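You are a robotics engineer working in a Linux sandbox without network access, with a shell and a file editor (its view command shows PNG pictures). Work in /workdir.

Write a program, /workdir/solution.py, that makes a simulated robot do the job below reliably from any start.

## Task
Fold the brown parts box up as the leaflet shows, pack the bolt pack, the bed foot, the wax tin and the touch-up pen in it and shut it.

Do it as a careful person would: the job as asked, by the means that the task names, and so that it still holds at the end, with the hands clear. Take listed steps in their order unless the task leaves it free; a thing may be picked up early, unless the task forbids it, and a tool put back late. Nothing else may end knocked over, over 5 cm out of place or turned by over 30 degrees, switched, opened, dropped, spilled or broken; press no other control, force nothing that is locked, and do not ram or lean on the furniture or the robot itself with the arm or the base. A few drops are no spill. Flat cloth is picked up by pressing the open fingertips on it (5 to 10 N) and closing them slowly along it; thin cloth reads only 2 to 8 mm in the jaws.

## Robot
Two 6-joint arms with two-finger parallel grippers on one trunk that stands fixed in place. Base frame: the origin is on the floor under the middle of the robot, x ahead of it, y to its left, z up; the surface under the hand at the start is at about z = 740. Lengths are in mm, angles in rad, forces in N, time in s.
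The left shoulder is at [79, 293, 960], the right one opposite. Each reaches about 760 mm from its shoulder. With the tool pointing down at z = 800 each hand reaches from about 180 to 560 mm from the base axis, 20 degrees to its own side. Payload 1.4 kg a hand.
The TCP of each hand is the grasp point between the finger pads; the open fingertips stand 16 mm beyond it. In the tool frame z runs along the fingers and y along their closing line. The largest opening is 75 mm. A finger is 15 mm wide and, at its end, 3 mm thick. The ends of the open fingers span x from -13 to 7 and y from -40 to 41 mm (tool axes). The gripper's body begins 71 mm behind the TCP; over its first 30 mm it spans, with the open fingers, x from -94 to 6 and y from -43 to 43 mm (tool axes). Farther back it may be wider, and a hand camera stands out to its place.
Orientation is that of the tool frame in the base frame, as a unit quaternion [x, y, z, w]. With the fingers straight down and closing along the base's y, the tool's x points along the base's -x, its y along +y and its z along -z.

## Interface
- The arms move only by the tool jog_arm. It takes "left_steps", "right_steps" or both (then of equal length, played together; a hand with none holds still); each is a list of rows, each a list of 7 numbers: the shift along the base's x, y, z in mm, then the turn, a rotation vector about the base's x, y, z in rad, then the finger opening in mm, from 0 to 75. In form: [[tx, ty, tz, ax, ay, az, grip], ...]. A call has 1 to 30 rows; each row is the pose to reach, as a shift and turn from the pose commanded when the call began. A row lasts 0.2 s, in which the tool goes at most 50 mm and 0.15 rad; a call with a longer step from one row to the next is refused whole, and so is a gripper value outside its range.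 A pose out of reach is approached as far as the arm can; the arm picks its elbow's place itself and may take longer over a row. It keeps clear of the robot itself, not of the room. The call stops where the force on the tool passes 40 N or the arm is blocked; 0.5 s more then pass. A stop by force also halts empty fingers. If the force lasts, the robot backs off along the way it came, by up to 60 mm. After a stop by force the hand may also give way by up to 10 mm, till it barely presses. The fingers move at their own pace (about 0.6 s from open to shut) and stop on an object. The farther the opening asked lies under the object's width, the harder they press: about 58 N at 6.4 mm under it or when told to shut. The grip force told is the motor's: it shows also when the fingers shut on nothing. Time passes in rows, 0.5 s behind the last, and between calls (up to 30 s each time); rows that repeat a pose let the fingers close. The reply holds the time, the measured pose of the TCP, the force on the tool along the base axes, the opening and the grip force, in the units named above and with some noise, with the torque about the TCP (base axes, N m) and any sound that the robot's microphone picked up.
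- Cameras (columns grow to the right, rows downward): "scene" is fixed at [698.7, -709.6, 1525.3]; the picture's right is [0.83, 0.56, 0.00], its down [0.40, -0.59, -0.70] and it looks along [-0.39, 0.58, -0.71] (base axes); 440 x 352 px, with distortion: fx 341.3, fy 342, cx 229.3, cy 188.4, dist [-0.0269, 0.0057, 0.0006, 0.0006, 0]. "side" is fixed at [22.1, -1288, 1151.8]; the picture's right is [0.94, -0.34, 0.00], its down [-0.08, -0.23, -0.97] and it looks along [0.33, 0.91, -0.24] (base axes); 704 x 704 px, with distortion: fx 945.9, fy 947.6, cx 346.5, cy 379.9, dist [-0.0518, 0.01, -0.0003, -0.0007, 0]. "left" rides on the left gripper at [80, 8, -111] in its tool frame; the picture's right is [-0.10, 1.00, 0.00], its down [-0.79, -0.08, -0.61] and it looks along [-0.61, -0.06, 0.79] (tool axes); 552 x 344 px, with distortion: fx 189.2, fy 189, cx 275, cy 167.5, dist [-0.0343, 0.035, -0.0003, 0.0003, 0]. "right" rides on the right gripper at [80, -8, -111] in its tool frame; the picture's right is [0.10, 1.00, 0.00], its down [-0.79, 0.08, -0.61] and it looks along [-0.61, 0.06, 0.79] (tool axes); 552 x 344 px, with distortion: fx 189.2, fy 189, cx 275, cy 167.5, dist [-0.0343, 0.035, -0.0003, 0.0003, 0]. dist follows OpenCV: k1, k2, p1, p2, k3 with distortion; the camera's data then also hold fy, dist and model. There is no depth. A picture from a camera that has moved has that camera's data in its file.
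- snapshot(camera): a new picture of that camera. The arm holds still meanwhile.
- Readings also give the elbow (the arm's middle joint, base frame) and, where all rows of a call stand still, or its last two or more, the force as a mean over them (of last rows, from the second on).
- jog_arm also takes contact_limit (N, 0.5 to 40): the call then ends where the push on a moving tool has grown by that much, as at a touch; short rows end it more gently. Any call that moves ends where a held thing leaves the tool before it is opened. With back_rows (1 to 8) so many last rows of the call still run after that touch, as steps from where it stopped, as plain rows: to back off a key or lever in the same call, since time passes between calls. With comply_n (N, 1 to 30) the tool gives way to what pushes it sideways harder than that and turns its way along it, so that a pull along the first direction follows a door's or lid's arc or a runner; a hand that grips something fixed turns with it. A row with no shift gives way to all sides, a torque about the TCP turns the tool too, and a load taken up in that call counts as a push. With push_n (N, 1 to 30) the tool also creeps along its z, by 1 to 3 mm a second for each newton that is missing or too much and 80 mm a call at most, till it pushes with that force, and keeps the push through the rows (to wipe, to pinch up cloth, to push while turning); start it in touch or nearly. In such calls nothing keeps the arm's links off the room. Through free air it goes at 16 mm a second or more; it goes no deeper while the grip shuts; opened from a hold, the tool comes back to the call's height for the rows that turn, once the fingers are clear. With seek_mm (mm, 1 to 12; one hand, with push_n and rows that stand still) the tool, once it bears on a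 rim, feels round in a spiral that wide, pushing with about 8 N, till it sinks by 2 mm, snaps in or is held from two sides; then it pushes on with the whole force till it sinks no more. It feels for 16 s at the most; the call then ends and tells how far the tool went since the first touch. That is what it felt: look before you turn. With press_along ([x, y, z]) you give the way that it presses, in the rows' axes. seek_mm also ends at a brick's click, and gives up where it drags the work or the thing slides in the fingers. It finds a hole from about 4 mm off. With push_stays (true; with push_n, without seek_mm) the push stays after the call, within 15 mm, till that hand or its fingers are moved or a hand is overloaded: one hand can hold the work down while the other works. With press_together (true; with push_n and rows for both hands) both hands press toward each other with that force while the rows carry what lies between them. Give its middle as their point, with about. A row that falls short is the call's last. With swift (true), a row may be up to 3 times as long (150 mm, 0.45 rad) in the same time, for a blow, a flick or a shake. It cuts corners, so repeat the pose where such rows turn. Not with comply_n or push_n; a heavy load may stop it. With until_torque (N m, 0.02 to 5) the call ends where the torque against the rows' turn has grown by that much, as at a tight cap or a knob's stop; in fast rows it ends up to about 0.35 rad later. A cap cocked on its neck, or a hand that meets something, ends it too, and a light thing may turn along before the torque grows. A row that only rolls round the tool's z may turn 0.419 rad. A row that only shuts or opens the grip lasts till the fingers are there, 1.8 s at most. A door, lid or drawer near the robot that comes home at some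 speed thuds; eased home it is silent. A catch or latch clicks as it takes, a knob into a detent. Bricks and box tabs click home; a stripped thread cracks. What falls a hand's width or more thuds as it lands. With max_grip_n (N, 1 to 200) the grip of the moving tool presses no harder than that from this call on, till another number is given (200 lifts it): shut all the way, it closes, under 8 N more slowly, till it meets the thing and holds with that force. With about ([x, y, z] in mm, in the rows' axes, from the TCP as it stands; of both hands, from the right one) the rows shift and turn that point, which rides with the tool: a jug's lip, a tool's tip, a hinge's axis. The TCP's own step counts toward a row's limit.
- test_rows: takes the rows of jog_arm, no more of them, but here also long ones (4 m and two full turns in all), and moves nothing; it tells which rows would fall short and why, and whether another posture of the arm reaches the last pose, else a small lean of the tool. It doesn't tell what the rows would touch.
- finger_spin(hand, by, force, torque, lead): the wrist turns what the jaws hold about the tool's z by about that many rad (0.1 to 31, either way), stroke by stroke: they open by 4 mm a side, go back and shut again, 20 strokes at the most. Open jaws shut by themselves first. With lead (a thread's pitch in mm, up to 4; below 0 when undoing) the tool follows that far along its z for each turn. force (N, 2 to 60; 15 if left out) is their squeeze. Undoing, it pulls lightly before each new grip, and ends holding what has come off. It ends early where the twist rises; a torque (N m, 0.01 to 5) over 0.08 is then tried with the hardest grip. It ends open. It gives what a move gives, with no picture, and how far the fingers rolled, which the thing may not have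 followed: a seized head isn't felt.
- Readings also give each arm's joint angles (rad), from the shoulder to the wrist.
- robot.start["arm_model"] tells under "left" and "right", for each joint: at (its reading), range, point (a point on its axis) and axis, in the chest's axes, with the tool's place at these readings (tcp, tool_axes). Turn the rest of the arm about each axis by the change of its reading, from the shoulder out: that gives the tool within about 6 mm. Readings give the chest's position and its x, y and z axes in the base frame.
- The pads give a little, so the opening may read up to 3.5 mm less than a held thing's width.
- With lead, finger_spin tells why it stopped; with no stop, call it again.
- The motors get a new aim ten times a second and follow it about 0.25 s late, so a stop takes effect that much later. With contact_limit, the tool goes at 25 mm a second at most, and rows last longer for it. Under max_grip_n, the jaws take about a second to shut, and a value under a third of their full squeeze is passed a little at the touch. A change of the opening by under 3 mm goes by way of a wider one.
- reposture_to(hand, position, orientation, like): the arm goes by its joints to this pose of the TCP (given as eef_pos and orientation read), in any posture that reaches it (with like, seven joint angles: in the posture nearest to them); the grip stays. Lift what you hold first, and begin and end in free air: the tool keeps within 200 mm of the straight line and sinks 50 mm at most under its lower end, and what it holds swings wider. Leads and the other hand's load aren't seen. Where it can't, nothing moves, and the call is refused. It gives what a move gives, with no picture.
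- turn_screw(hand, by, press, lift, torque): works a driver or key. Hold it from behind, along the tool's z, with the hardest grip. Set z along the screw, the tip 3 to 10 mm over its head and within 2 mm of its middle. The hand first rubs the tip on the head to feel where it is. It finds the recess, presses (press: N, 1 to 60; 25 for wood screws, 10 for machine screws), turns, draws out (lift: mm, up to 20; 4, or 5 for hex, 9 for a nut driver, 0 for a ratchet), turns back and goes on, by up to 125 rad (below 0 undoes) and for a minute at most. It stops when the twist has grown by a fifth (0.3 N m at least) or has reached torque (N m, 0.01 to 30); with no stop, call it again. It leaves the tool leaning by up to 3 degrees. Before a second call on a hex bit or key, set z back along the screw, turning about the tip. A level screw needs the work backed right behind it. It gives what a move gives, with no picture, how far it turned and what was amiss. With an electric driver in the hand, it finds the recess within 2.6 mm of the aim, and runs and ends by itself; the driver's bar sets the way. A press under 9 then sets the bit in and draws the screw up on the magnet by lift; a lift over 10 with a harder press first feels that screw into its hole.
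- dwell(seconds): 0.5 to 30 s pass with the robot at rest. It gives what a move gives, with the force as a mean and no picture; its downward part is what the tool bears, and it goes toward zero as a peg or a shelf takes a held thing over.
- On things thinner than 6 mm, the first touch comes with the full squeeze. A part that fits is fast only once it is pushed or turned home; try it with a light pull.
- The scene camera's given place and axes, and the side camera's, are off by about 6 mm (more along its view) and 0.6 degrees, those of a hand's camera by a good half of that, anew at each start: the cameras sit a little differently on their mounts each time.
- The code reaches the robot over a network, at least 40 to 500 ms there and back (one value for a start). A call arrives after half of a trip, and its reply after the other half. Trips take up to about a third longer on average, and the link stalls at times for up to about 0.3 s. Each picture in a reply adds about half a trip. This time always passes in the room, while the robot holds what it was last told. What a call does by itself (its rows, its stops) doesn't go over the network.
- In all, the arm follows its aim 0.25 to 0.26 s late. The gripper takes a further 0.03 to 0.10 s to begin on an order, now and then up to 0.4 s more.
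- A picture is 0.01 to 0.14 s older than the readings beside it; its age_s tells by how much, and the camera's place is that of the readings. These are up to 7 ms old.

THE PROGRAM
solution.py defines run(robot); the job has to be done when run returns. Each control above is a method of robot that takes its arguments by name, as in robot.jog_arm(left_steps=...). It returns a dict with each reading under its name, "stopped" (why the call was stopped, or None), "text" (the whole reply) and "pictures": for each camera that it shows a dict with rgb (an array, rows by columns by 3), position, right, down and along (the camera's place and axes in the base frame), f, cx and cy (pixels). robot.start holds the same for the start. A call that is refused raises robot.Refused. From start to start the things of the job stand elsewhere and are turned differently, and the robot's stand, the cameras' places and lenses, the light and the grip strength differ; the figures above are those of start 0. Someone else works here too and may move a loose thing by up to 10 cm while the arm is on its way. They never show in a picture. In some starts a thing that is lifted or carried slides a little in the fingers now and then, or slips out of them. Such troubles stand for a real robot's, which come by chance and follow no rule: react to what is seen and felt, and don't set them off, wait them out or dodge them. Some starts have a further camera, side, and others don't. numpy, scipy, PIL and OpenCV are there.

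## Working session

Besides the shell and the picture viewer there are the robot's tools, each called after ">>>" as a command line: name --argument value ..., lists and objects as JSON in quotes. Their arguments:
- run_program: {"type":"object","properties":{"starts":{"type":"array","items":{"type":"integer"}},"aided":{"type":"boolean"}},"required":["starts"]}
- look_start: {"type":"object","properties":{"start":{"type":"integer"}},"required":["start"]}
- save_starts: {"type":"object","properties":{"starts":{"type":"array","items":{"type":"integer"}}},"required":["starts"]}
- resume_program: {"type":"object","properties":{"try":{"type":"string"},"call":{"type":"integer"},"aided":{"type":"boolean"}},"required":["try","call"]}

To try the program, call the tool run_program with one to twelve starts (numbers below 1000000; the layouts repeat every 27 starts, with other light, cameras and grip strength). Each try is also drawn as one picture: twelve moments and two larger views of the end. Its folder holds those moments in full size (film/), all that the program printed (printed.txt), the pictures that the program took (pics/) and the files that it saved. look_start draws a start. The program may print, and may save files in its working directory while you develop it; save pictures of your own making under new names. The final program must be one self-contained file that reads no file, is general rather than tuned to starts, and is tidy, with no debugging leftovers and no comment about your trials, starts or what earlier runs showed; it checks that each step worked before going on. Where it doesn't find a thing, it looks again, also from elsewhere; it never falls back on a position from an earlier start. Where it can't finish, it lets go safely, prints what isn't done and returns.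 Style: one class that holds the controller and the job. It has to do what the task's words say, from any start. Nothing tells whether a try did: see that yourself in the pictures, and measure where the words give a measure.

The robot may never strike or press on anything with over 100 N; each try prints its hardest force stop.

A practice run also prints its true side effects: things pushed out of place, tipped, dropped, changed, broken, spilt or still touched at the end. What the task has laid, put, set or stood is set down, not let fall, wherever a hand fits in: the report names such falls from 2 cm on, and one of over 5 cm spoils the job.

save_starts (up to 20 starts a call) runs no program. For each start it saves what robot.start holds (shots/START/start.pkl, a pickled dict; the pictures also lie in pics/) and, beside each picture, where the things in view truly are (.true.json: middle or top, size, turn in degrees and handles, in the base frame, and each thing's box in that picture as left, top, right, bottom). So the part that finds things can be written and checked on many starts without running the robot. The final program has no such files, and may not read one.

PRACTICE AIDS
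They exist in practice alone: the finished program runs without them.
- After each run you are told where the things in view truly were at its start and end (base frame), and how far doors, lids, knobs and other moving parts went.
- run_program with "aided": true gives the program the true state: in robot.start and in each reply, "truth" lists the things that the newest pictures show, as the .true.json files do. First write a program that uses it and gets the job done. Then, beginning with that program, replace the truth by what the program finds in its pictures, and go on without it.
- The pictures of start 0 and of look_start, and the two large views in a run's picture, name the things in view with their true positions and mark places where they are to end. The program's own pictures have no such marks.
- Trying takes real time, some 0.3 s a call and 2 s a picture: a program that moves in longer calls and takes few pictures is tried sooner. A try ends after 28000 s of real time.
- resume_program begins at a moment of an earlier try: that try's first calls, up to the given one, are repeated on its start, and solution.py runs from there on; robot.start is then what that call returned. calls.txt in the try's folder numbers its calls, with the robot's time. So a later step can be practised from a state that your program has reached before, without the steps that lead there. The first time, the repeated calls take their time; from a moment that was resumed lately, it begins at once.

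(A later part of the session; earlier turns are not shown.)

>>> run_program --starts '[55,58,60,61,89,64,74,107]' --aided true

```text
start 55: the program ran to its end; ended at 287 s after 170 calls; force stops 0; side effects: none; picture: runs/073_start55/film.png
truly, at the start (base frame, mm): brown parts box middle [531.0, -17.0, 741.0], turned 28.0 degrees; bolt pack middle [497.0, -391.0, 751.0], turned -147.0 degrees; brown parts box inside top [531.0, -15.0, 743.0], turned 28.0 degrees; bed foot middle [743.0, -221.0, 751.0], turned -111.0 degrees; wax tin middle [528.0, 456.0, 750.0], turned 70.0 degrees; touch-up pen middle [390.0, 360.0, 749.0], turned 94.0 degrees; brown parts box left lid wing middle [323.0, 148.0, 741.0], turned to 0.0 degrees (shut 90.0, open 0.0); brown parts box lid middle [420.0, 195.0, 741.0], turned to 0.0 degrees (shut 90.0, open 0.0); brown parts box lid flap middle [367.0, 294.0, 741.0], turned to 0.0 degrees (shut 90.0, open 0.0); brown parts box left back ear middle [371.0, 36.0, 741.0], turned to 0.0 degrees (shut 90.0, open 0.0); brown parts box back wall middle [474.0, 91.0, 741.0], turned to -0.0 degrees (shut 90.0, open 0.0); brown parts box right lid wing middle [513.0, 248.0, 741.0], turned to 0.0 degrees (shut 90.0, open 0.0); brown parts box right back ear middle [578.0, 145.0, 741.0], turned to 0.0 degrees (shut 90.0, open 0.0); brown parts box left side middle [428.0, -72.0, 741.0], turned to 0.0 degrees (shut 90.0, open 0.0); brown parts box right side middle [635.0, 38.0, 741.0], turned to 0.0 degrees (shut 90.0, open 0.0); brown parts box left front ear middle [485.0, -180.0, 741.0], turned to -0.0 degrees (shut 90.0, open 0.0)
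truly, at the end (base frame, mm): brown parts box middle [426.0, -90.0, 742.0], turned 17.0 degrees; bolt pack middle [480.0, -458.0, 751.0], turned -90.0 degrees; brown parts box inside top [426.0, -88.0, 743.0], turned 17.0 degrees; bed foot middle [743.0, -221.0, 751.0], turned -111.0 degrees; wax tin middle [528.0, 456.0, 750.0], turned 70.0 degrees; touch-up pen middle [398.0, 439.0, 749.0], turned 89.0 degrees; brown parts box lid middle [357.0, 139.0, 741.0], turned to 0.0 degrees (shut 90.0, open 0.0); brown parts box left side middle [314.0, -124.0, 742.0], turned to 0.1 degrees (shut 90.0, open 0.0); brown parts box front wall middle [462.0, -207.0, 742.0], turned to 0.0 degrees (shut 90.0, open 0.0); brown parts box left lid wing middle [254.0, 112.0, 742.0], turned to 0.3 degrees (shut 90.0, open 0.0); brown parts box left front ear middle [350.0, -241.0, 742.0], turned to 0.0 degrees (shut 90.0, open 0.0); brown parts box lid flap middle [325.0, 247.0, 742.0], turned to 0.1 degrees (shut 90.0, open 0.0); brown parts box wall top middle [470.0, -235.0, 742.0], turned to -0.0 degrees (shut 90.0, open 0.0); brown parts box right lid wing middle [459.0, 173.0, 742.0], turned to 0.1 degrees (shut 90.0, open 0.0); brown parts box back wall middle [391.0, 27.0, 742.0], turned to -0.0 degrees (shut 90.0, open 0.0); brown parts box inner wall middle [478.0, -262.0, 742.0], turned to -0.0 degrees (shut 90.0, open 0.0)
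truly, parts that move: brown parts box left lid wing turns from 90 (shut) to 0 (open) degrees: 0 at the start, 0 to 0.4 on the way, 0.3 at the end; brown parts box lid turns from 90 (shut) to 0 (open) degrees: 0 at the start, 0 to 0 on the way, 0 at the end; brown parts box lid flap turns from 90 (shut) to 0 (open) degrees: 0 at the start, 0 to 0.1 on the way, 0.1 at the end; brown parts box left back ear turns from 90 (shut) to 0 (open) degrees: 0 at the start, 0 to 0 on the way, 0 at the end; brown parts box back wall turns from 90 (shut) to 0 (open) degrees: -0 at the start, -0 to -0 on the way, -0 at the end; brown parts box right lid wing turns from 90 (shut) to 0 (open) degrees: 0 at the start, 0 to 0.1 on the way, 0.1 at the end; brown parts box right back ear turns from 90 (shut) to 0 (open) degrees: 0 at the start, 0 to 0 on the way, 0 at the end; brown parts box left side turns from 90 (shut) to 0 (open) degrees: 0 at the start, 0 to 0.1 on the way, 0.1 at the end

start 58: the program ran to its end; ended at 228 s after 173 calls; force stops 0; side effects: none; picture: runs/073_start58/film.png
truly, at the start (base frame, mm): brown parts box middle [484.0, -69.0, 741.0], turned 28.0 degrees; bolt pack middle [361.0, -354.0, 751.0], turned 169.0 degrees; brown parts box inside top [483.0, -68.0, 743.0], turned 28.0 degrees; bed foot middle [636.0, -308.0, 751.0], turned 143.0 degrees; wax tin middle [659.0, 95.0, 750.0], turned 94.0 degrees; touch-up pen middle [525.0, 301.0, 749.0], turned 93.0 degrees; brown parts box left lid wing middle [275.0, 95.0, 741.0], turned to 0.0 degrees (shut 90.0, open 0.0); brown parts box lid middle [372.0, 142.0, 741.0], turned to -0.0 degrees (shut 90.0, open 0.0); brown parts box left back ear middle [323.0, -17.0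, 741.0], turned to 0.0 degrees (shut 90.0, open 0.0); brown parts box back wall middle [426.0, 39.0, 741.0], turned to -0.0 degrees (shut 90.0, open 0.0); brown parts box left side middle [380.0, -124.0, 741.0], turned to 0.0 degrees (shut 90.0, open 0.0); brown parts box left front ear middle [438.0, -232.0, 741.0], turned to -0.0 degrees (shut 90.0, open 0.0); brown parts box lid flap middle [319.0, 241.0, 741.0], turned to 0.0 degrees (shut 90.0, open 0.0); brown parts box right lid wing middle [465.0, 195.0, 741.0], turned to 0.0 degrees (shut 90.0, open 0.0); brown parts box right back ear middle [530.0, 93.0, 741.0], turned to 0.0 degrees (shut 90.0, open 0.0); brown parts box front wall middle [541.0, -178.0, 741.0], turned to -0.0 degrees (shut 90.0, open 0.0)
truly, at the end (base frame, mm): brown parts box middle [427.0, -87.0, 741.0], turned 19.0 degrees; bolt pack middle [364.0, -459.0, 751.0], turned 180.0 degrees; brown parts box inside top [426.0, -85.0, 743.0], turned 19.0 degrees; bed foot middle [636.0, -308.0, 751.0], turned 143.0 degrees; wax tin middle [659.0, 95.0, 750.0], turned 94.0 degrees; touch-up pen middle [510.0, 407.0, 749.0], turned 90.0 degrees; brown parts box lid middle [347.0, 139.0, 741.0], turned to -0.0 degrees (shut 90.0, open 0.0); brown parts box left side middle [316.0, -126.0, 742.0], turned to 0.1 degrees (shut 90.0, open 0.0); brown parts box left front ear middle [357.0, -241.0, 742.0], turned to 0.0 degrees (shut 90.0, open 0.0); brown parts box front wall middle [468.0, -202.0, 742.0], turned to 0.0 degrees (shut 90.0, open 0.0); brown parts box left lid wing middle [245.0, 107.0, 742.0], turned to 0.1 degrees (shut 90.0, open 0.0); brown parts box lid flap middle [310.0, 245.0, 742.0], turned to 0.1 degrees (shut 90.0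, open 0.0); brown parts box wall top middle [477.0, -229.0, 742.0], turned to -0.0 degrees (shut 90.0, open 0.0); brown parts box right lid wing middle [447.0, 178.0, 742.0], turned to 0.2 degrees (shut 90.0, open 0.0); brown parts box back wall middle [386.0, 29.0, 741.0], turned to 0.0 degrees (shut 90.0, open 0.0); brown parts box inner wall middle [487.0, -256.0, 742.0], turned to -0.0 degrees (shut 90.0, open 0.0)
truly, parts that move: brown parts box left lid wing turns from 90 (shut) to 0 (open) degrees: 0 at the start, 0 to 0.1 on the way, 0.1 at the end; brown parts box lid turns from 90 (shut) to 0 (open) degrees: -0 at the start, -0 to -0 on the way, -0 at the end; brown parts box left back ear turns from 90 (shut) to 0 (open) degrees: 0 at the start, 0 to 0 on the way, 0 at the end; brown parts box back wall turns from 90 (shut) to 0 (open) degrees: -0 at the start, -0 to -0 on the way, 0 at the end; brown parts box left side turns from 90 (shut) to 0 (open) degrees: 0 at the start, 0 to 0.1 on the way, 0.1 at the end; brown parts box left front ear turns from 90 (shut) to 0 (open) degrees: -0 at the start, -0 to -0 on the way, 0 at the end; brown parts box lid flap turns from 90 (shut) to 0 (open) degrees: 0 at the start, 0 to 0.1 on the way, 0.1 at the end; brown parts box right lid wing turns from 90 (shut) to 0 (open) degrees: 0 at the start, 0 to 0.3 on the way, 0.2 at the end

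start 60: the program ran to its end; ended at 1687 s after 991 calls; force stops 0; side effects: none; picture: runs/073_start60/film.png
truly, at the start (base frame, mm): brown parts box middle [506.0, 59.0, 741.0], turned 168.0 degrees; bolt pack middle [591.0, -433.0, 751.0], turned -99.0 degrees; brown parts box inside top [506.0, 57.0, 743.0], turned 168.0 degrees; bed foot middle [360.0, -356.0, 751.0], turned -140.0 degrees; wax tin middle [599.0, 379.0, 750.0], turned -69.0 degrees; touch-up pen middle [385.0, 341.0, 749.0], turned 127.0 degrees; brown parts box right side middle [391.0, 84.0, 741.0], turned to 0.0 degrees (shut 90.0, open 0.0); brown parts box right front ear middle [418.0, 204.0, 741.0], turned to -0.0 degrees (shut 90.0, open 0.0); brown parts box right lid wing middle [349.0, -155.0, 741.0], turned to 0.0 degrees (shut 90.0, open 0.0); brown parts box right back ear middle [366.0, -35.0, 741.0], turned to 0.0 degrees (shut 90.0, open 0.0); brown parts box front wall middle [532.0, 178.0, 741.0], turned to -0.0 degrees (shut 90.0, open 0.0); brown parts box lid middle [455.0, -175.0, 741.0], turned to 0.0 degrees (shut 90.0, open 0.0); brown parts box wall top middle [538.0, 207.0, 741.0], turned to -0.0 degrees (shut 90.0, open 0.0); brown parts box back wall middle [480.0, -61.0, 741.0], turned to -0.0 degrees (shut 90.0, open 0.0); brown parts box inner wall middle [544.0, 234.0, 741.0], turned to 0.0 degrees (shut 90.0, open 0.0); brown parts box lid flap middle [431.0, -285.0, 741.0], turned to 0.0 degrees (shut 90.0, open 0.0)
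truly, at the end (base frame, mm): brown parts box middle [417.0, 42.0, 741.0], turned -179.0 degrees; brown parts box wall top middle [416.0, 136.0, 793.0], turned to 87.3 degrees (shut 90.0, open 0.0); brown parts box lid flap middle [416.0, 127.0, 778.0], turned to 88.8 degrees (shut 90.0, open 0.0); brown parts box front wall middle [416.0, 139.0, 767.0], turned to 89.4 degrees (shut 90.0, open 0.0); brown parts box lid middle [418.0, 35.0, 796.0], turned to 90.4 degrees (shut 90.0, open 0.0); brown parts box back wall middle [419.0, -56.0, 767.0], turned to 87.4 degrees (shut 90.0, open 0.0); brown parts box right lid wing middle [332.0, 38.0, 776.0], turned to 94.2 degrees (shut 90.0, open 0.0); brown parts box right side middle [326.0, 41.0, 767.0], turned to 89.5 degrees (shut 90.0, open 0.0); brown parts box left lid wing middle [505.0, 41.0, 776.0], turned to 87.9 degrees (shut 90.0, open 0.0); brown parts box left side middle [509.0, 44.0, 767.0], turned to 89.5 degrees (shut 90.0, open 0.0)
truly, parts that move: brown parts box right side turns from 90 (shut) to 0 (open) degrees: 0 at the start, -0.1 to 147.2 on the way, 89.5 at the end; brown parts box right front ear turns from 90 (shut) to 0 (open) degrees: -0 at the start, -27.9 to 136.2 on the way, 89.6 at the end; brown parts box right lid wing turns from 90 (shut) to 0 (open) degrees: 0 at the start, 0 to 157.4 on the way, 94.2 at the end; brown parts box right back ear turns from 90 (shut) to 0 (open) degrees: 0 at the start, -27.1 to 149.3 on the way, 89.4 at the end; brown parts box front wall turns from 90 (shut) to 0 (open) degrees: -0 at the start, -3.2 to 90.5 on the way, 89.4 at the end; brown parts box lid turns from 90 (shut) to 0 (open) degrees: 0 at the start, -3.2 to 91.6 on the way, 90.4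 at the end; brown parts box wall top turns from 90 (shut) to 0 (open) degrees: -0 at the start, -0 to 108 on the way, 87.3 at the end; brown parts box back wall turns from 90 (shut) to 0 (open) degrees: -0 at the start, -2.8 to 90.5 on the way, 87.4 at the end

start 61: the program ran to its end; ended at 1196 s after 809 calls; force stops 0; side effects: none; picture: runs/073_start61/film.png
truly, at the start (base frame, mm): brown parts box middle [510.0, -180.0, 741.0], turned -12.0 degrees; bolt pack middle [777.0, -364.0, 751.0], turned 168.0 degrees; brown parts box inside top [511.0, -179.0, 743.0], turned -12.0 degrees; bed foot middle [554.0, -534.0, 751.0], turned -45.0 degrees; wax tin middle [598.0, 286.0, 750.0], turned 89.0 degrees; touch-up pen middle [492.0, 261.0, 749.0], turned 84.0 degrees; brown parts box inner wall middle [471.0, -356.0, 741.0], turned to 0.0 degrees (shut 90.0, open 0.0); brown parts box left front ear middle [369.0, -275.0, 741.0], turned to -0.0 degrees (shut 90.0, open 0.0); brown parts box wall top middle [478.0, -328.0, 741.0], turned to -0.0 degrees (shut 90.0, open 0.0); brown parts box front wall middle [484.0, -300.0, 741.0], turned to -0.0 degrees (shut 90.0, open 0.0); brown parts box lid flap middle [586.0, 163.0, 741.0], turned to 0.0 degrees (shut 90.0, open 0.0); brown parts box left lid wing middle [458.0, 80.0, 741.0], turned to 0.0 degrees (shut 90.0, open 0.0)
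truly, at the end (base frame, mm): brown parts box middle [416.0, -19.0, 741.0], turned 1.0 degrees; bolt pack middle [876.0, -351.0, 751.0], turned 166.0 degrees; brown parts box inside top [416.0, -17.0, 743.0], turned 1.0 degrees; bed foot middle [554.0, -534.0, 751.0], turned -45.0 degrees; wax tin middle [482.0, 443.0, 750.0], turned 151.0 degrees; touch-up pen middle [568.0, 353.0, 749.0], turned 46.0 degrees; brown parts box lid middle [412.0, 190.0, 829.0], turned to -1.3 degrees (shut 90.0, open 0.0); brown parts box lid flap middle [411.0, 250.0, 902.0], turned to 88.4 degrees (shut 90.0, open 0.0); brown parts box left lid wing middle [325.0, 179.0, 847.0], turned to 88.3 degrees (shut 90.0, open 0.0); brown parts box right lid wing middle [500.0, 182.0, 847.0], turned to 88.5 degrees (shut 90.0, open 0.0); brown parts box back wall middle [414.0, 98.0, 758.0], turned to 38.8 degrees (shut 90.0, open 0.0); brown parts box left back ear middle [351.0, 73.0, 768.0], turned to 89.8 degrees (shut 90.0, open 0.0); brown parts box right back ear middle [477.0, 78.0, 768.0], turned to 84.8 degrees (shut 90.0, open 0.0); brown parts box left side middle [324.0, -20.0, 767.0], turned to 89.0 degrees (shut 90.0, open 0.0); brown parts box right side middle [508.0, -17.0, 767.0], turned to 88.9 degrees (shut 90.0, open 0.0); sealed parcel middle [940.0, -540.0, 767.0], turned -87.0 degrees
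truly, parts that move: brown parts box inner wall turns from 90 (shut) to 0 (open) degrees: 0 at the start, 0 to 110.4 on the way, 97.6 at the end; brown parts box left front ear turns from 90 (shut) to 0 (open) degrees: -0 at the start, -19.3 to 138.2 on the way, 89.6 at the end; brown parts box wall top turns from 90 (shut) to 0 (open) degrees: -0 at the start, -0 to 104.8 on the way, 81.5 at the end; brown parts box front wall turns from 90 (shut) to 0 (open) degrees: -0 at the start, -3.4 to 90.5 on the way, 89.5 at the end; brown parts box lid flap turns from 90 (shut) to 0 (open) degrees: 0 at the start, 0 to 148.6 on the way, 88.4 at the end; brown parts box left lid wing turns from 90 (shut) to 0 (open) degrees: 0 at the start, 0 to 147.9 on the way, 88.3 at the end; brown parts box lid turns from 90 (shut) to 0 (open) degrees: 0 at the start, -1.5 to 7.8 on the way, -1.3 at the end; brown parts box left back ear turns from 90 (shut) to 0 (open) degrees: 0 at the start, -16 to 150.2 on the way, 89.8 at the end

start 89: the program ran to its end; ended at 2066 s after 1305 calls; force stops 5, the hardest at 40 N; side effects: none; picture: runs/073_start89/film.png
truly, at the start (base frame, mm): brown parts box middle [503.0, -5.0, 741.0], turned 27.0 degrees; bolt pack middle [776.0, -351.0, 751.0], turned 103.0 degrees; brown parts box inside top [503.0, -4.0, 743.0], turned 27.0 degrees; bed foot middle [409.0, -373.0, 751.0], turned 28.0 degrees; wax tin middle [696.0, 442.0, 750.0], turned -170.0 degrees; touch-up pen middle [588.0, 345.0, 749.0], turned 97.0 degrees; brown parts box left side middle [399.0, -58.0, 741.0], turned to 0.0 degrees (shut 90.0, open 0.0); brown parts box left front ear middle [455.0, -168.0, 741.0], turned to -0.0 degrees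 (shut 90.0, open 0.0); brown parts box left back ear middle [344.0, 50.0, 741.0], turned to 0.0 degrees (shut 90.0, open 0.0); brown parts box lid flap middle [344.0, 308.0, 741.0], turned to 0.0 degrees (shut 90.0, open 0.0); brown parts box front wall middle [559.0, -114.0, 741.0], turned to -0.0 degrees (shut 90.0, open 0.0); brown parts box wall top middle [572.0, -140.0, 741.0], turned to -0.0 degrees (shut 90.0, open 0.0); brown parts box back wall middle [448.0, 104.0, 741.0], turned to -0.0 degrees (shut 90.0, open 0.0); brown parts box inner wall middle [585.0, -165.0, 741.0], turned to -0.0 degrees (shut 90.0, open 0.0); brown parts box left lid wing middle [298.0, 163.0, 741.0], turned to 0.0 degrees (shut 90.0, open 0.0); brown parts box right lid wing middle [489.0, 260.0, 741.0], turned to 0.0 degrees (shut 90.0, open 0.0)
truly, at the end (base frame, mm): brown parts box middle [411.0, -19.0, 741.0], turned 2.0 degrees; bolt pack middle [776.0, -351.0, 751.0], turned 103.0 degrees; brown parts box inside top [411.0, -17.0, 743.0], turned 2.0 degrees; bed foot middle [427.0, -462.0, 751.0], turned 2.0 degrees; wax tin middle [696.0, 442.0, 750.0], turned -170.0 degrees; touch-up pen middle [588.0, 345.0, 749.0], turned 97.0 degrees; brown parts box lid flap middle [406.0, 123.0, 963.0], turned to 87.2 degrees (shut 90.0, open 0.0); brown parts box lid middle [405.0, 129.0, 868.0], turned to 35.2 degrees (shut 90.0, open 0.0); brown parts box left lid wing middle [322.0, 106.0, 875.0], turned to 96.6 degrees (shut 90.0, open 0.0); brown parts box right lid wing middle [494.0, 113.0, 875.0], turned to 87.1 degrees (shut 90.0, open 0.0); brown parts box back wall middle [407.0, 96.0, 760.0], turned to 45.1 degrees (shut 90.0, open 0.0); brown parts box left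 back ear middle [344.0, 72.0, 768.0], turned to 90.0 degrees (shut 90.0, open 0.0); brown parts box right back ear middle [471.0, 79.0, 768.0], turned to 85.5 degrees (shut 90.0, open 0.0); sealed parcel middle [940.0, -440.0, 767.0], turned -87.0 degrees; sealed parcel middle [940.0, -444.0, 821.0], turned -94.0 degrees; brown parts box left side middle [319.0, -23.0, 767.0], turned to 88.8 degrees (shut 90.0, open 0.0)
truly, parts that move: brown parts box left side turns from 90 (shut) to 0 (open) degrees: 0 at the start, -0.2 to 139.8 on the way, 88.8 at the end; brown parts box left front ear turns from 90 (shut) to 0 (open) degrees: -0 at the start, -10 to 136.4 on the way, 89.6 at the end; brown parts box left back ear turns from 90 (shut) to 0 (open) degrees: 0 at the start, -8.1 to 150.5 on the way, 90 at the end; brown parts box lid flap turns from 90 (shut) to 0 (open) degrees: 0 at the start, 0 to 145.2 on the way, 87.2 at the end; brown parts box front wall turns from 90 (shut) to 0 (open) degrees: -0 at the start, -4 to 90.5 on the way, 89.6 at the end; brown parts box wall top turns from 90 (shut) to 0 (open) degrees: -0 at the start, -0 to 93.7 on the way, 76.3 at the end; brown parts box back wall turns from 90 (shut) to 0 (open) degrees: -0 at the start, -2.9 to 90.5 on the way, 45.1 at the end; brown parts box inner wall turns from 90 (shut) to 0 (open) degrees: -0 at the start, -0 to 113.6 on the way, 102.7 at the end

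start 64: the program ran to its end; ended at 1350 s after 924 calls; force stops 2, the hardest at 40 N; side effects: none; picture: runs/073_start64/film.png
truly, at the start (base frame, mm): brown parts box middle [478.0, -180.0, 741.0], turned -8.0 degrees; bolt pack middle [397.0, -425.0, 751.0], turned 130.0 degrees; brown parts box inside top [479.0, -178.0, 743.0], turned -8.0 degrees; bed foot middle [763.0, -470.0, 751.0], turned -43.0 degrees; wax tin middle [545.0, 379.0, 750.0], turned -124.0 degrees; touch-up pen middle [516.0, 283.0, 749.0], turned 73.0 degrees; brown parts box inner wall middle [453.0, -358.0, 741.0], turned to 0.0 degrees (shut 90.0, open 0.0); brown parts box left front ear middle [345.0, -285.0, 741.0], turned to -0.0 degrees (shut 90.0, open 0.0); brown parts box wall top middle [457.0, -330.0, 741.0], turned to -0.0 degrees (shut 90.0, open 0.0); brown parts box front wall middle [461.0, -301.0, 741.0], turned to -0.0 degrees (shut 90.0, open 0.0); brown parts box lid flap middle [528.0, 168.0, 741.0], turned to 0.0 degrees (shut 90.0, open 0.0); brown parts box left lid wing middle [406.0, 75.0, 741.0], turned to 0.0 degrees (shut 90.0, open 0.0); brown parts box right front ear middle [577.0, -318.0, 741.0], turned to -0.0 degrees (shut 90.0, open 0.0)
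truly, at the end (base frame, mm): brown parts box middle [426.0, -15.0, 741.0], turned -2.0 degrees; bolt pack middle [470.0, -13.0, 754.0], turned -92.0 degrees; brown parts box inside top [426.0, -13.0, 743.0], turned -2.0 degrees; bed foot middle [790.0, -475.0, 751.0], turned -33.0 degrees; wax tin middle [545.0, 379.0, 750.0], turned -124.0 degrees; touch-up pen middle [609.0, 284.0, 749.0], turned -180.0 degrees; brown parts box lid flap middle [434.0, 253.0, 904.0], turned to 87.7 degrees (shut 90.0, open 0.0); brown parts box lid middle [433.0, 194.0, 830.0], turned to -0.4 degrees (shut 90.0, open 0.0); brown parts box left lid wing middle [345.0, 187.0, 848.0], turned to 89.9 degrees (shut 90.0, open 0.0); brown parts box right lid wing middle [520.0, 181.0, 848.0], turned to 88.3 degrees (shut 90.0, open 0.0); brown parts box back wall middle [430.0, 102.0, 758.0], turned to 38.6 degrees (shut 90.0, open 0.0); brown parts box left back ear middle [366.0, 81.0, 768.0], turned to 89.5 degrees (shut 90.0, open 0.0); brown parts box right back ear middle [493.0, 79.0, 767.0], turned to 84.9 degrees (shut 90.0, open 0.0); leaflet middle [892.0, -201.0, 873.0], turned -85.0 degrees; sealed parcel middle [940.0, -594.0, 821.0], turned -94.0 degrees; sealed parcel middle [940.0, -590.0, 767.0], turned -87.0 degrees
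truly, parts that move: brown parts box inner wall turns from 90 (shut) to 0 (open) degrees: 0 at the start, 0 to 107.8 on the way, 94.8 at the end; brown parts box left front ear turns from 90 (shut) to 0 (open) degrees: -0 at the start, -16.9 to 137.9 on the way, 89.6 at the end; brown parts box wall top turns from 90 (shut) to 0 (open) degrees: -0 at the start, -0 to 107.4 on the way, 84.3 at the end; brown parts box front wall turns from 90 (shut) to 0 (open) degrees: -0 at the start, -18.1 to 90.5 on the way, 89.5 at the end; brown parts box lid flap turns from 90 (shut) to 0 (open) degrees: 0 at the start, 0 to 147.4 on the way, 87.7 at the end; brown parts box left lid wing turns from 90 (shut) to 0 (open) degrees: 0 at the start, 0 to 150.7 on the way, 89.9 at the end; brown parts box right front ear turns from 90 (shut) to 0 (open) degrees: -0 at the start, -39.4 to 136.9 on the way, 89.6 at the end; brown parts box lid turns from 90 (shut) to 0 (open) degrees: 0 at the start, -1.5 to 9 on the way, -0.4 at the end

start 74: the program ran to its end; ended at 1900 s after 1013 calls; force stops 1, the hardest at 40 N; side effects: none; picture: runs/073_start74/film.png
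truly, at the start (base frame, mm): brown parts box middle [390.0, 10.0, 741.0], turned -5.0 degrees; bolt pack middle [640.0, -359.0, 751.0], turned 83.0 degrees; brown parts box inside top [390.0, 12.0, 743.0], turned -5.0 degrees; bed foot middle [376.0, -290.0, 751.0], turned -102.0 degrees; wax tin middle [506.0, 474.0, 750.0], turned -141.0 degrees; touch-up pen middle [358.0, 450.0, 749.0], turned 121.0 degrees; brown parts box left front ear middle [263.0, -102.0, 741.0], turned to -0.0 degrees (shut 90.0, open 0.0); brown parts box back wall middle [400.0, 132.0, 741.0], turned to -0.0 degrees (shut 90.0, open 0.0); brown parts box wall top middle [377.0, -141.0, 741.0], turned to -0.0 degrees (shut 90.0, open 0.0); brown parts box front wall middle [380.0, -112.0, 741.0], turned to -0.0 degrees (shut 90.0, open 0.0); brown parts box inner wall middle [375.0, -169.0, 741.0], turned to 0.0 degrees (shut 90.0, open 0.0); brown parts box left back ear middle [283.0, 141.0, 741.0], turned to 0.0 degrees (shut 90.0, open 0.0); brown parts box lid middle [410.0, 248.0, 741.0], turned to 0.0 degrees (shut 90.0, open 0.0); brown parts box left lid wing middle [303.0, 261.0, 741.0], turned to 0.0 degrees (shut 90.0, open 0.0); brown parts box left side middle [273.0, 20.0, 741.0], turned to 0.0 degrees (shut 90.0, open 0.0); brown parts box right back ear middle [517.0, 122.0, 741.0], turned to 0.0 degrees (shut 90.0, open 0.0)
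truly, at the end (base frame, mm): brown parts box middle [397.0, -16.0, 741.0], turned -1.0 degrees; brown parts box wall top middle [395.0, -110.0, 793.0], turned to 84.2 degrees (shut 90.0, open 0.0); brown parts box front wall middle [395.0, -113.0, 767.0], turned to 89.5 degrees (shut 90.0, open 0.0); brown parts box inner wall middle [395.0, -106.0, 768.0], turned to 95.0 degrees (shut 90.0, open 0.0); brown parts box back wall middle [398.0, 80.0, 767.0], turned to 90.5 degrees (shut 90.0, open 0.0); brown parts box lid middle [397.0, -12.0, 789.0], turned to 91.6 degrees (shut 90.0, open 0.0); brown parts box left lid wing middle [309.0, -13.0, 769.0], turned to 88.0 degrees (shut 90.0, open 0.0); brown parts box left side middle [305.0, -15.0, 767.0], turned to 89.5 degrees (shut 90.0, open 0.0); brown parts box right side middle [488.0, -18.0, 767.0], turned to 89.5 degrees (shut 90.0, open 0.0)
truly, parts that move: brown parts box left front ear turns from 90 (shut) to 0 (open) degrees: -0 at the start, -27.9 to 137 on the way, 89.6 at the end; brown parts box back wall turns from 90 (shut) to 0 (open) degrees: -0 at the start, -5.3 to 90.5 on the way, 90.5 at the end; brown parts box wall top turns from 90 (shut) to 0 (open) degrees: -0 at the start, -0 to 107 on the way, 84.2 at the end; brown parts box front wall turns from 90 (shut) to 0 (open) degrees: -0 at the start, -2.4 to 90.5 on the way, 89.5 at the end; brown parts box inner wall turns from 90 (shut) to 0 (open) degrees: 0 at the start, 0 to 110.5 on the way, 95 at the end; brown parts box left back ear turns from 90 (shut) to 0 (open) degrees: 0 at the start, -27.5 to 149.5 on the way, 90 at the end; brown parts box lid turns from 90 (shut) to 0 (open) degrees: 0 at the start, -4.9 to 91.6 on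 the way, 91.6 at the end; brown parts box left lid wing turns from 90 (shut) to 0 (open) degrees: 0 at the start, 0 to 144.3 on the way, 88 at the end

start 107: the program ran to its end; ended at 155 s after 113 calls; force stops 0; side effects: none; picture: runs/073_start107/film.png
truly, at the start (base frame, mm): brown parts box middle [379.0, 116.0, 741.0], turned 162.0 degrees; bolt pack middle [659.0, -207.0, 751.0], turned 8.0 degrees; brown parts box inside top [379.0, 114.0, 743.0], turned 162.0 degrees; bed foot middle [482.0, -290.0, 751.0], turned -94.0 degrees; wax tin middle [345.0, 539.0, 750.0], turned 41.0 degrees; touch-up pen middle [382.0, 400.0, 749.0], turned 122.0 degrees; brown parts box lid flap middle [271.0, -219.0, 741.0], turned to 0.0 degrees (shut 90.0, open 0.0); brown parts box left lid wing middle [407.0, -148.0, 741.0], turned to 0.0 degrees (shut 90.0, open 0.0); brown parts box right front ear middle [306.0, 269.0, 741.0], turned to -0.0 degrees (shut 90.0, open 0.0); brown parts box inner wall middle [434.0, 287.0, 741.0], turned to 0.0 degrees (shut 90.0, open 0.0); brown parts box lid middle [306.0, -112.0, 741.0], turned to 0.0 degrees (shut 90.0, open 0.0); brown parts box wall top middle [426.0, 260.0, 741.0], turned to -0.0 degrees (shut 90.0, open 0.0); brown parts box front wall middle [417.0, 232.0, 741.0], turned to -0.0 degrees (shut 90.0, open 0.0); sealed parcel middle [790.0, -394.0, 821.0], turned -94.0 degrees
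truly, at the end (base frame, mm): brown parts box middle [379.0, 116.0, 741.0], turned 162.0 degrees; bolt pack middle [659.0, -207.0, 751.0], turned 8.0 degrees; brown parts box inside top [379.0, 114.0, 743.0], turned 162.0 degrees; bed foot middle [482.0, -290.0, 751.0], turned -94.0 degrees; wax tin middle [345.0, 539.0, 750.0], turned 41.0 degrees; touch-up pen middle [382.0, 400.0, 749.0], turned 122.0 degrees; brown parts box left lid wing middle [407.0, -148.0, 741.0], turned to 0.0 degrees (shut 90.0, open 0.0); brown parts box front wall middle [417.0, 232.0, 741.0], turned to -0.0 degrees (shut 90.0, open 0.0); brown parts box right front ear middle [306.0, 269.0, 741.0], turned to -0.0 degrees (shut 90.0, open 0.0); brown parts box wall top middle [426.0, 260.0, 741.0], turned to -0.0 degrees (shut 90.0, open 0.0); brown parts box lid flap middle [271.0, -219.0, 741.0], turned to 0.0 degrees (shut 90.0, open 0.0); brown parts box inner wall middle [434.0, 287.0, 741.0], turned to 0.0 degrees (shut 90.0, open 0.0); brown parts box right side middle [268.0, 152.0, 741.0], turned to 0.0 degrees (shut 90.0, open 0.0); brown parts box lid middle [306.0, -112.0, 741.0], turned to 0.0 degrees (shut 90.0, open 0.0); brown parts box left back ear middle [453.0, -36.0, 741.0], turned to 0.0 degrees (shut 90.0, open 0.0); brown parts box left front ear middle [528.0, 197.0, 741.0], turned to -0.0 degrees (shut 90.0, open 0.0)
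truly, parts that move: brown parts box lid flap turns from 90 (shut) to 0 (open) degrees: 0 at the start, 0 to 0 on the way, 0 at the end; brown parts box left lid wing turns from 90 (shut) to 0 (open) degrees: 0 at the start, 0 to 0 on the way, 0 at the end; brown parts box right front ear turns from 90 (shut) to 0 (open) degrees: -0 at the start, -0 to -0 on the way, -0 at the end; brown parts box inner wall turns from 90 (shut) to 0 (open) degrees: 0 at the start, 0 to 0 on the way, 0 at the end; brown parts box lid turns from 90 (shut) to 0 (open) degrees: 0 at the start, 0 to 0 on the way, 0 at the end; brown parts box wall top turns from 90 (shut) to 0 (open) degrees: -0 at the start, -0 to -0 on the way, -0 at the end; brown parts box front wall turns from 90 (shut) to 0 (open) degrees: -0 at the start, -0 to -0 on the way, -0 at the end; brown parts box right lid wing turns from 90 (shut) to 0 (open) degrees: 0 at the start, 0 to 0 on the way, 0 at the end
```

```bash
cd /workdir && python3 sm.py 73 | cut -c1-900
```

```text
start107 t138 r205 c55 Afoot[M26 foot is no longer where it was] +[M40 foot is no longer where it was] +[M54 foot is no longer where it was] +[M72 foot is no longer where it was] +[M90 foot is no longer where it was; GAVE UP Unfinished('putting the bed foot aside')]
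start55 t266 r270 c32 Apack Apen sl + + + + +[M152 GAVE UP Unfinished('sliding the box')]
start58 t213 r245 c34 Apack Apen sl + + + + +[M155 GAVE UP Unfinished('sliding the box')]
start60 t1685 r1898 c109 Afoot Apen sl Lfe+:20[M96 obs.69e3] +:22[M116 a move was refused: row 1 steps farther than a row can; nothing moved] +:22[M128 a move was refused: row 1 steps farther than a row can; nothing moved] +:36 Fside+:92[M159 obs.50e4] sl Lfe-:21 +:22[M230 a move was refused: row 1 steps farther than a row can; nothing moved] +:36 Fside-:88 sl Tfe:82/81 Tbe:81/89 sl Rfront[M433 obs.69e2; obs.64e3] top roll lock! sl Fwing+:88[M581 obs.66e5] Fwing-:86 sharpening wing- Fflap:88 sl Rback:41/-2 Ppack[M760 right hand found no clear way] + Pfoot Ptin Ppen shut:87/90[M933 obs.68e2] END
start61 t1168 r1532 c92 Atin Apen sl + Lfe+:19 +:35 Fside+:90 sl Lfe-:21 +:36 Fside-:86 sl Tfe:79/82 Tbe:79/89 sl Rfront top roll lock! sl Fwing+:89 Fwing-:88 Fflap:89 sl Rback:39/-1 Ppack[M673 pack has moved] +[M693 right hand has no room] +[M693 right hand has no room] +[M693 right hand has no room] +[M693 right hand has no room] +[M693 right hand has no room] +[M693 right hand has no room] +[M693 right hand has no room; GAVE UP Unfinished('packing the bolt pack')]
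start64 t1333 r1670 c152 Apack Apen sl Lfe+:20 +:21[M116 a move was refused: row 1 steps farther than a row can; nothing moved] +:35 Fside+:90 sl Lfe-:21 +:33 Fside-:85 sl Tfe:81/82 Tbe:81/89 sl Rfront top roll! sl[M510 obs.89e10] Fwing+:89 Fwing-:90 Fflap:88[M591 obs.78e10; obs.92e11] sl[M628 obs.84e11] Rback:39/-1 Ppack Pfoot[M709 731 ['stopped in row 18 (right hand): the force on the tool passed its l; a hand met something] +[M737 769 ['stopped in row 19 (right hand): the force on the tool passed its l; a hand met something; OOR] +[M775 foot has moved; OOR] +[M799 foot has moved; OOR] +[M823 foot has moved; OOR] +[M847 foot is no longer where it was; OOR] +[M871 foot is no longer where it was; OOR; 892 ['the left forearm leant on something, up to 4 N']; 894 ['the left forearm leant on something, up to 6 N']; 895 ['the left forearm leant on something, up to 5 N']] +[M895 912 ['the left
start74 t1898 r2101 c142 Afoot[M26 foot has moved] +[M40 foot is no longer where it was] + sl Lfe+:20 +:26[M120 a move was refused: row 1 steps farther than a row can; nothing moved] Fside+:90 sl Lfe-:20 +:35 Fside-:88 sl Tfe:81/81 Tbe:77/45 +:89/89 sl Rfront top roll[M489 536 ['stopped in row 1 (left hand): the force on the tool passed its lim; a hand met something] + lock! sl Fwing+:88 Fwing-:86 Fflap:88 sl Rback:41/-1 Ppack Pfoot[M814 841 ['stopped in row 4 (right hand): the held thing left the tool; the c; an item slipped from fingers] + Ptin Ppen shut:90/92 END
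start89 t2040 r2011 c84 Afoot sl + Lfe+:20 +:22[M99 112 ['stopped in row 3 (right hand): the force on the tool passed its li; a hand met something] +:36 Fside+:90[M130 obs.69e2] sl Lfe-:21 +:36 Fside-:83 sl Tfe:82/81 Tbe:77/90 sl Rfront top roll + + + lock! sl Fwing+:88 Fwing-:83 sharpening wing- Fflap:87 sl Rback:45/35 Ppack[M840 pack cannot be grasped] +[M905 941 ['stopped in row 16 (right hand): the force on the tool passed its l; a hand met something] +[M943 994 ['stopped in row 17 (right hand): the force on the tool passed its l; a hand met something] +[M996 1060 ['stopped in row 17 (right hand): the force on the tool passed its ; a hand met something] +[M1062 pack cannot be grasped] +[M1131 pack cannot be grasped] +[M1204 pack cannot be grasped] +[M1275 1299 ['stopped in row 17 (right hand): the force on the tool passed its ; a hand met something; GAVE UP Unfinished('packing the bo
```

```bash
cd /workdir && python3 sm.py 73 && wc -l src/*.py
```

```text
start107 t138 r205 c55 Afoot[M26 foot is no longer where it was] +[M40 foot is no longer where it was] +[M54 foot is no longer where it was] +[M72 foot is no longer where it was] +[M90 foot is no longer where it was; GAVE UP Unfinished('putting the bed foot aside')]
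start55 t266 r270 c32 Apack Apen sl + + + + +[M152 GAVE UP Unfinished('sliding the box')]
start58 t213 r245 c34 Apack Apen sl + + + + +[M155 GAVE UP Unfinished('sliding the box')]
start60 t1685 r1898 c109 Afoot Apen sl Lfe+:20[M96 obs.69e3] +:22[M116 a move was refused: row 1 steps farther than a row can; nothing moved] +:22[M128 a move was refused: row 1 steps farther than a row can; nothing moved] +:36 Fside+:92[M159 obs.50e4] sl Lfe-:21 +:22[M230 a move was refused: row 1 steps farther than a row can; nothing moved] +:36 Fside-:88 sl Tfe:82/81 Tbe:81/89 sl Rfront[M433 obs.69e2; obs.64e3] top roll lock! sl Fwing+:88[M581 obs.66e5] Fwing-:86 sharpening wing- Fflap:88 sl Rback:41/-2 Ppack[M760 right hand found no clear way] + Pfoot Ptin Ppen shut:87/90[M933 obs.68e2] END
start61 t1168 r1532 c92 Atin Apen sl + Lfe+:19 +:35 Fside+:90 sl Lfe-:21 +:36 Fside-:86 sl Tfe:79/82 Tbe:79/89 sl Rfront top roll lock! sl Fwing+:89 Fwing-:88 Fflap:89 sl Rback:39/-1 Ppack[M673 pack has moved] +[M693 right hand has no room] +[M693 right hand has no room] +[M693 right hand has no room] +[M693 right hand has no room] +[M693 right hand has no room] +[M693 right hand has no room] +[M693 right hand has no room; GAVE UP Unfinished('packing the bolt pack')]
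start64 t1333 r1670 c152 Apack Apen sl Lfe+:20 +:21[M116 a move was refused: row 1 steps farther than a row can; nothing moved] +:35 Fside+:90 sl Lfe-:21 +:33 Fside-:85 sl Tfe:81/82 Tbe:81/89 sl Rfront top roll! sl[M510 obs.89e10] Fwing+:89 Fwing-:90 Fflap:88[M591 obs.78e10; obs.92e11] sl[M628 obs.84e11] Rback:39/-1 Ppack Pfoot[M709 731 ['stopped in row 18 (right hand): the force on the tool passed its l; a hand met something] +[M737 769 ['stopped in row 19 (right hand): the force on the tool passed its l; a hand met something; OOR] +[M775 foot has moved; OOR] +[M799 foot has moved; OOR] +[M823 foot has moved; OOR] +[M847 foot is no longer where it was; OOR] +[M871 foot is no longer where it was; OOR; 892 ['the left forearm leant on something, up to 4 N']; 894 ['the left forearm leant on something, up to 6 N']; 895 ['the left forearm leant on something, up to 5 N']] +[M895 912 ['the left forearm leant on something, up to 5 N']; foot has moved; 914 ['the left forearm leant on something, up to 5 N']; OOR; 916 ['the left forearm leant on something, up to 6 N']; 918 ['the left forearm leant on something, up to 6 N']; 919 ['the left forearm leant on something, up to 6 N']; GAVE UP Unfinished('packing the bed foot')]
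start74 t1898 r2101 c142 Afoot[M26 foot has moved] +[M40 foot is no longer where it was] + sl Lfe+:20 +:26[M120 a move was refused: row 1 steps farther than a row can; nothing moved] Fside+:90 sl Lfe-:20 +:35 Fside-:88 sl Tfe:81/81 Tbe:77/45 +:89/89 sl Rfront top roll[M489 536 ['stopped in row 1 (left hand): the force on the tool passed its lim; a hand met something] + lock! sl Fwing+:88 Fwing-:86 Fflap:88 sl Rback:41/-1 Ppack Pfoot[M814 841 ['stopped in row 4 (right hand): the held thing left the tool; the c; an item slipped from fingers] + Ptin Ppen shut:90/92 END
start89 t2040 r2011 c84 Afoot sl + Lfe+:20 +:22[M99 112 ['stopped in row 3 (right hand): the force on the tool passed its li; a hand met something] +:36 Fside+:90[M130 obs.69e2] sl Lfe-:21 +:36 Fside-:83 sl Tfe:82/81 Tbe:77/90 sl Rfront top roll + + + lock! sl Fwing+:88 Fwing-:83 sharpening wing- Fflap:87 sl Rback:45/35 Ppack[M840 pack cannot be grasped] +[M905 941 ['stopped in row 16 (right hand): the force on the tool passed its l; a hand met something] +[M943 994 ['stopped in row 17 (right hand): the force on the tool passed its l; a hand met something] +[M996 1060 ['stopped in row 17 (right hand): the force on the tool passed its ; a hand met something] +[M1062 pack cannot be grasped] +[M1131 pack cannot be grasped] +[M1204 pack cannot be grasped] +[M1275 1299 ['stopped in row 17 (right hand): the force on the tool passed its ; a hand met something; GAVE UP Unfinished('packing the bolt pack')]
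   214 src/base.py
   163 src/box.py
   284 src/core.py
   101 src/dev.py
    95 src/exp.py
   190 src/s1_find.py
   495 src/s2_fold.py
   144 src/s3_lid.py
   168 src/s4_pack.py
   185 src/s5_main.py
   161 src/things.py
   117 src/view.py
  2317 total
```

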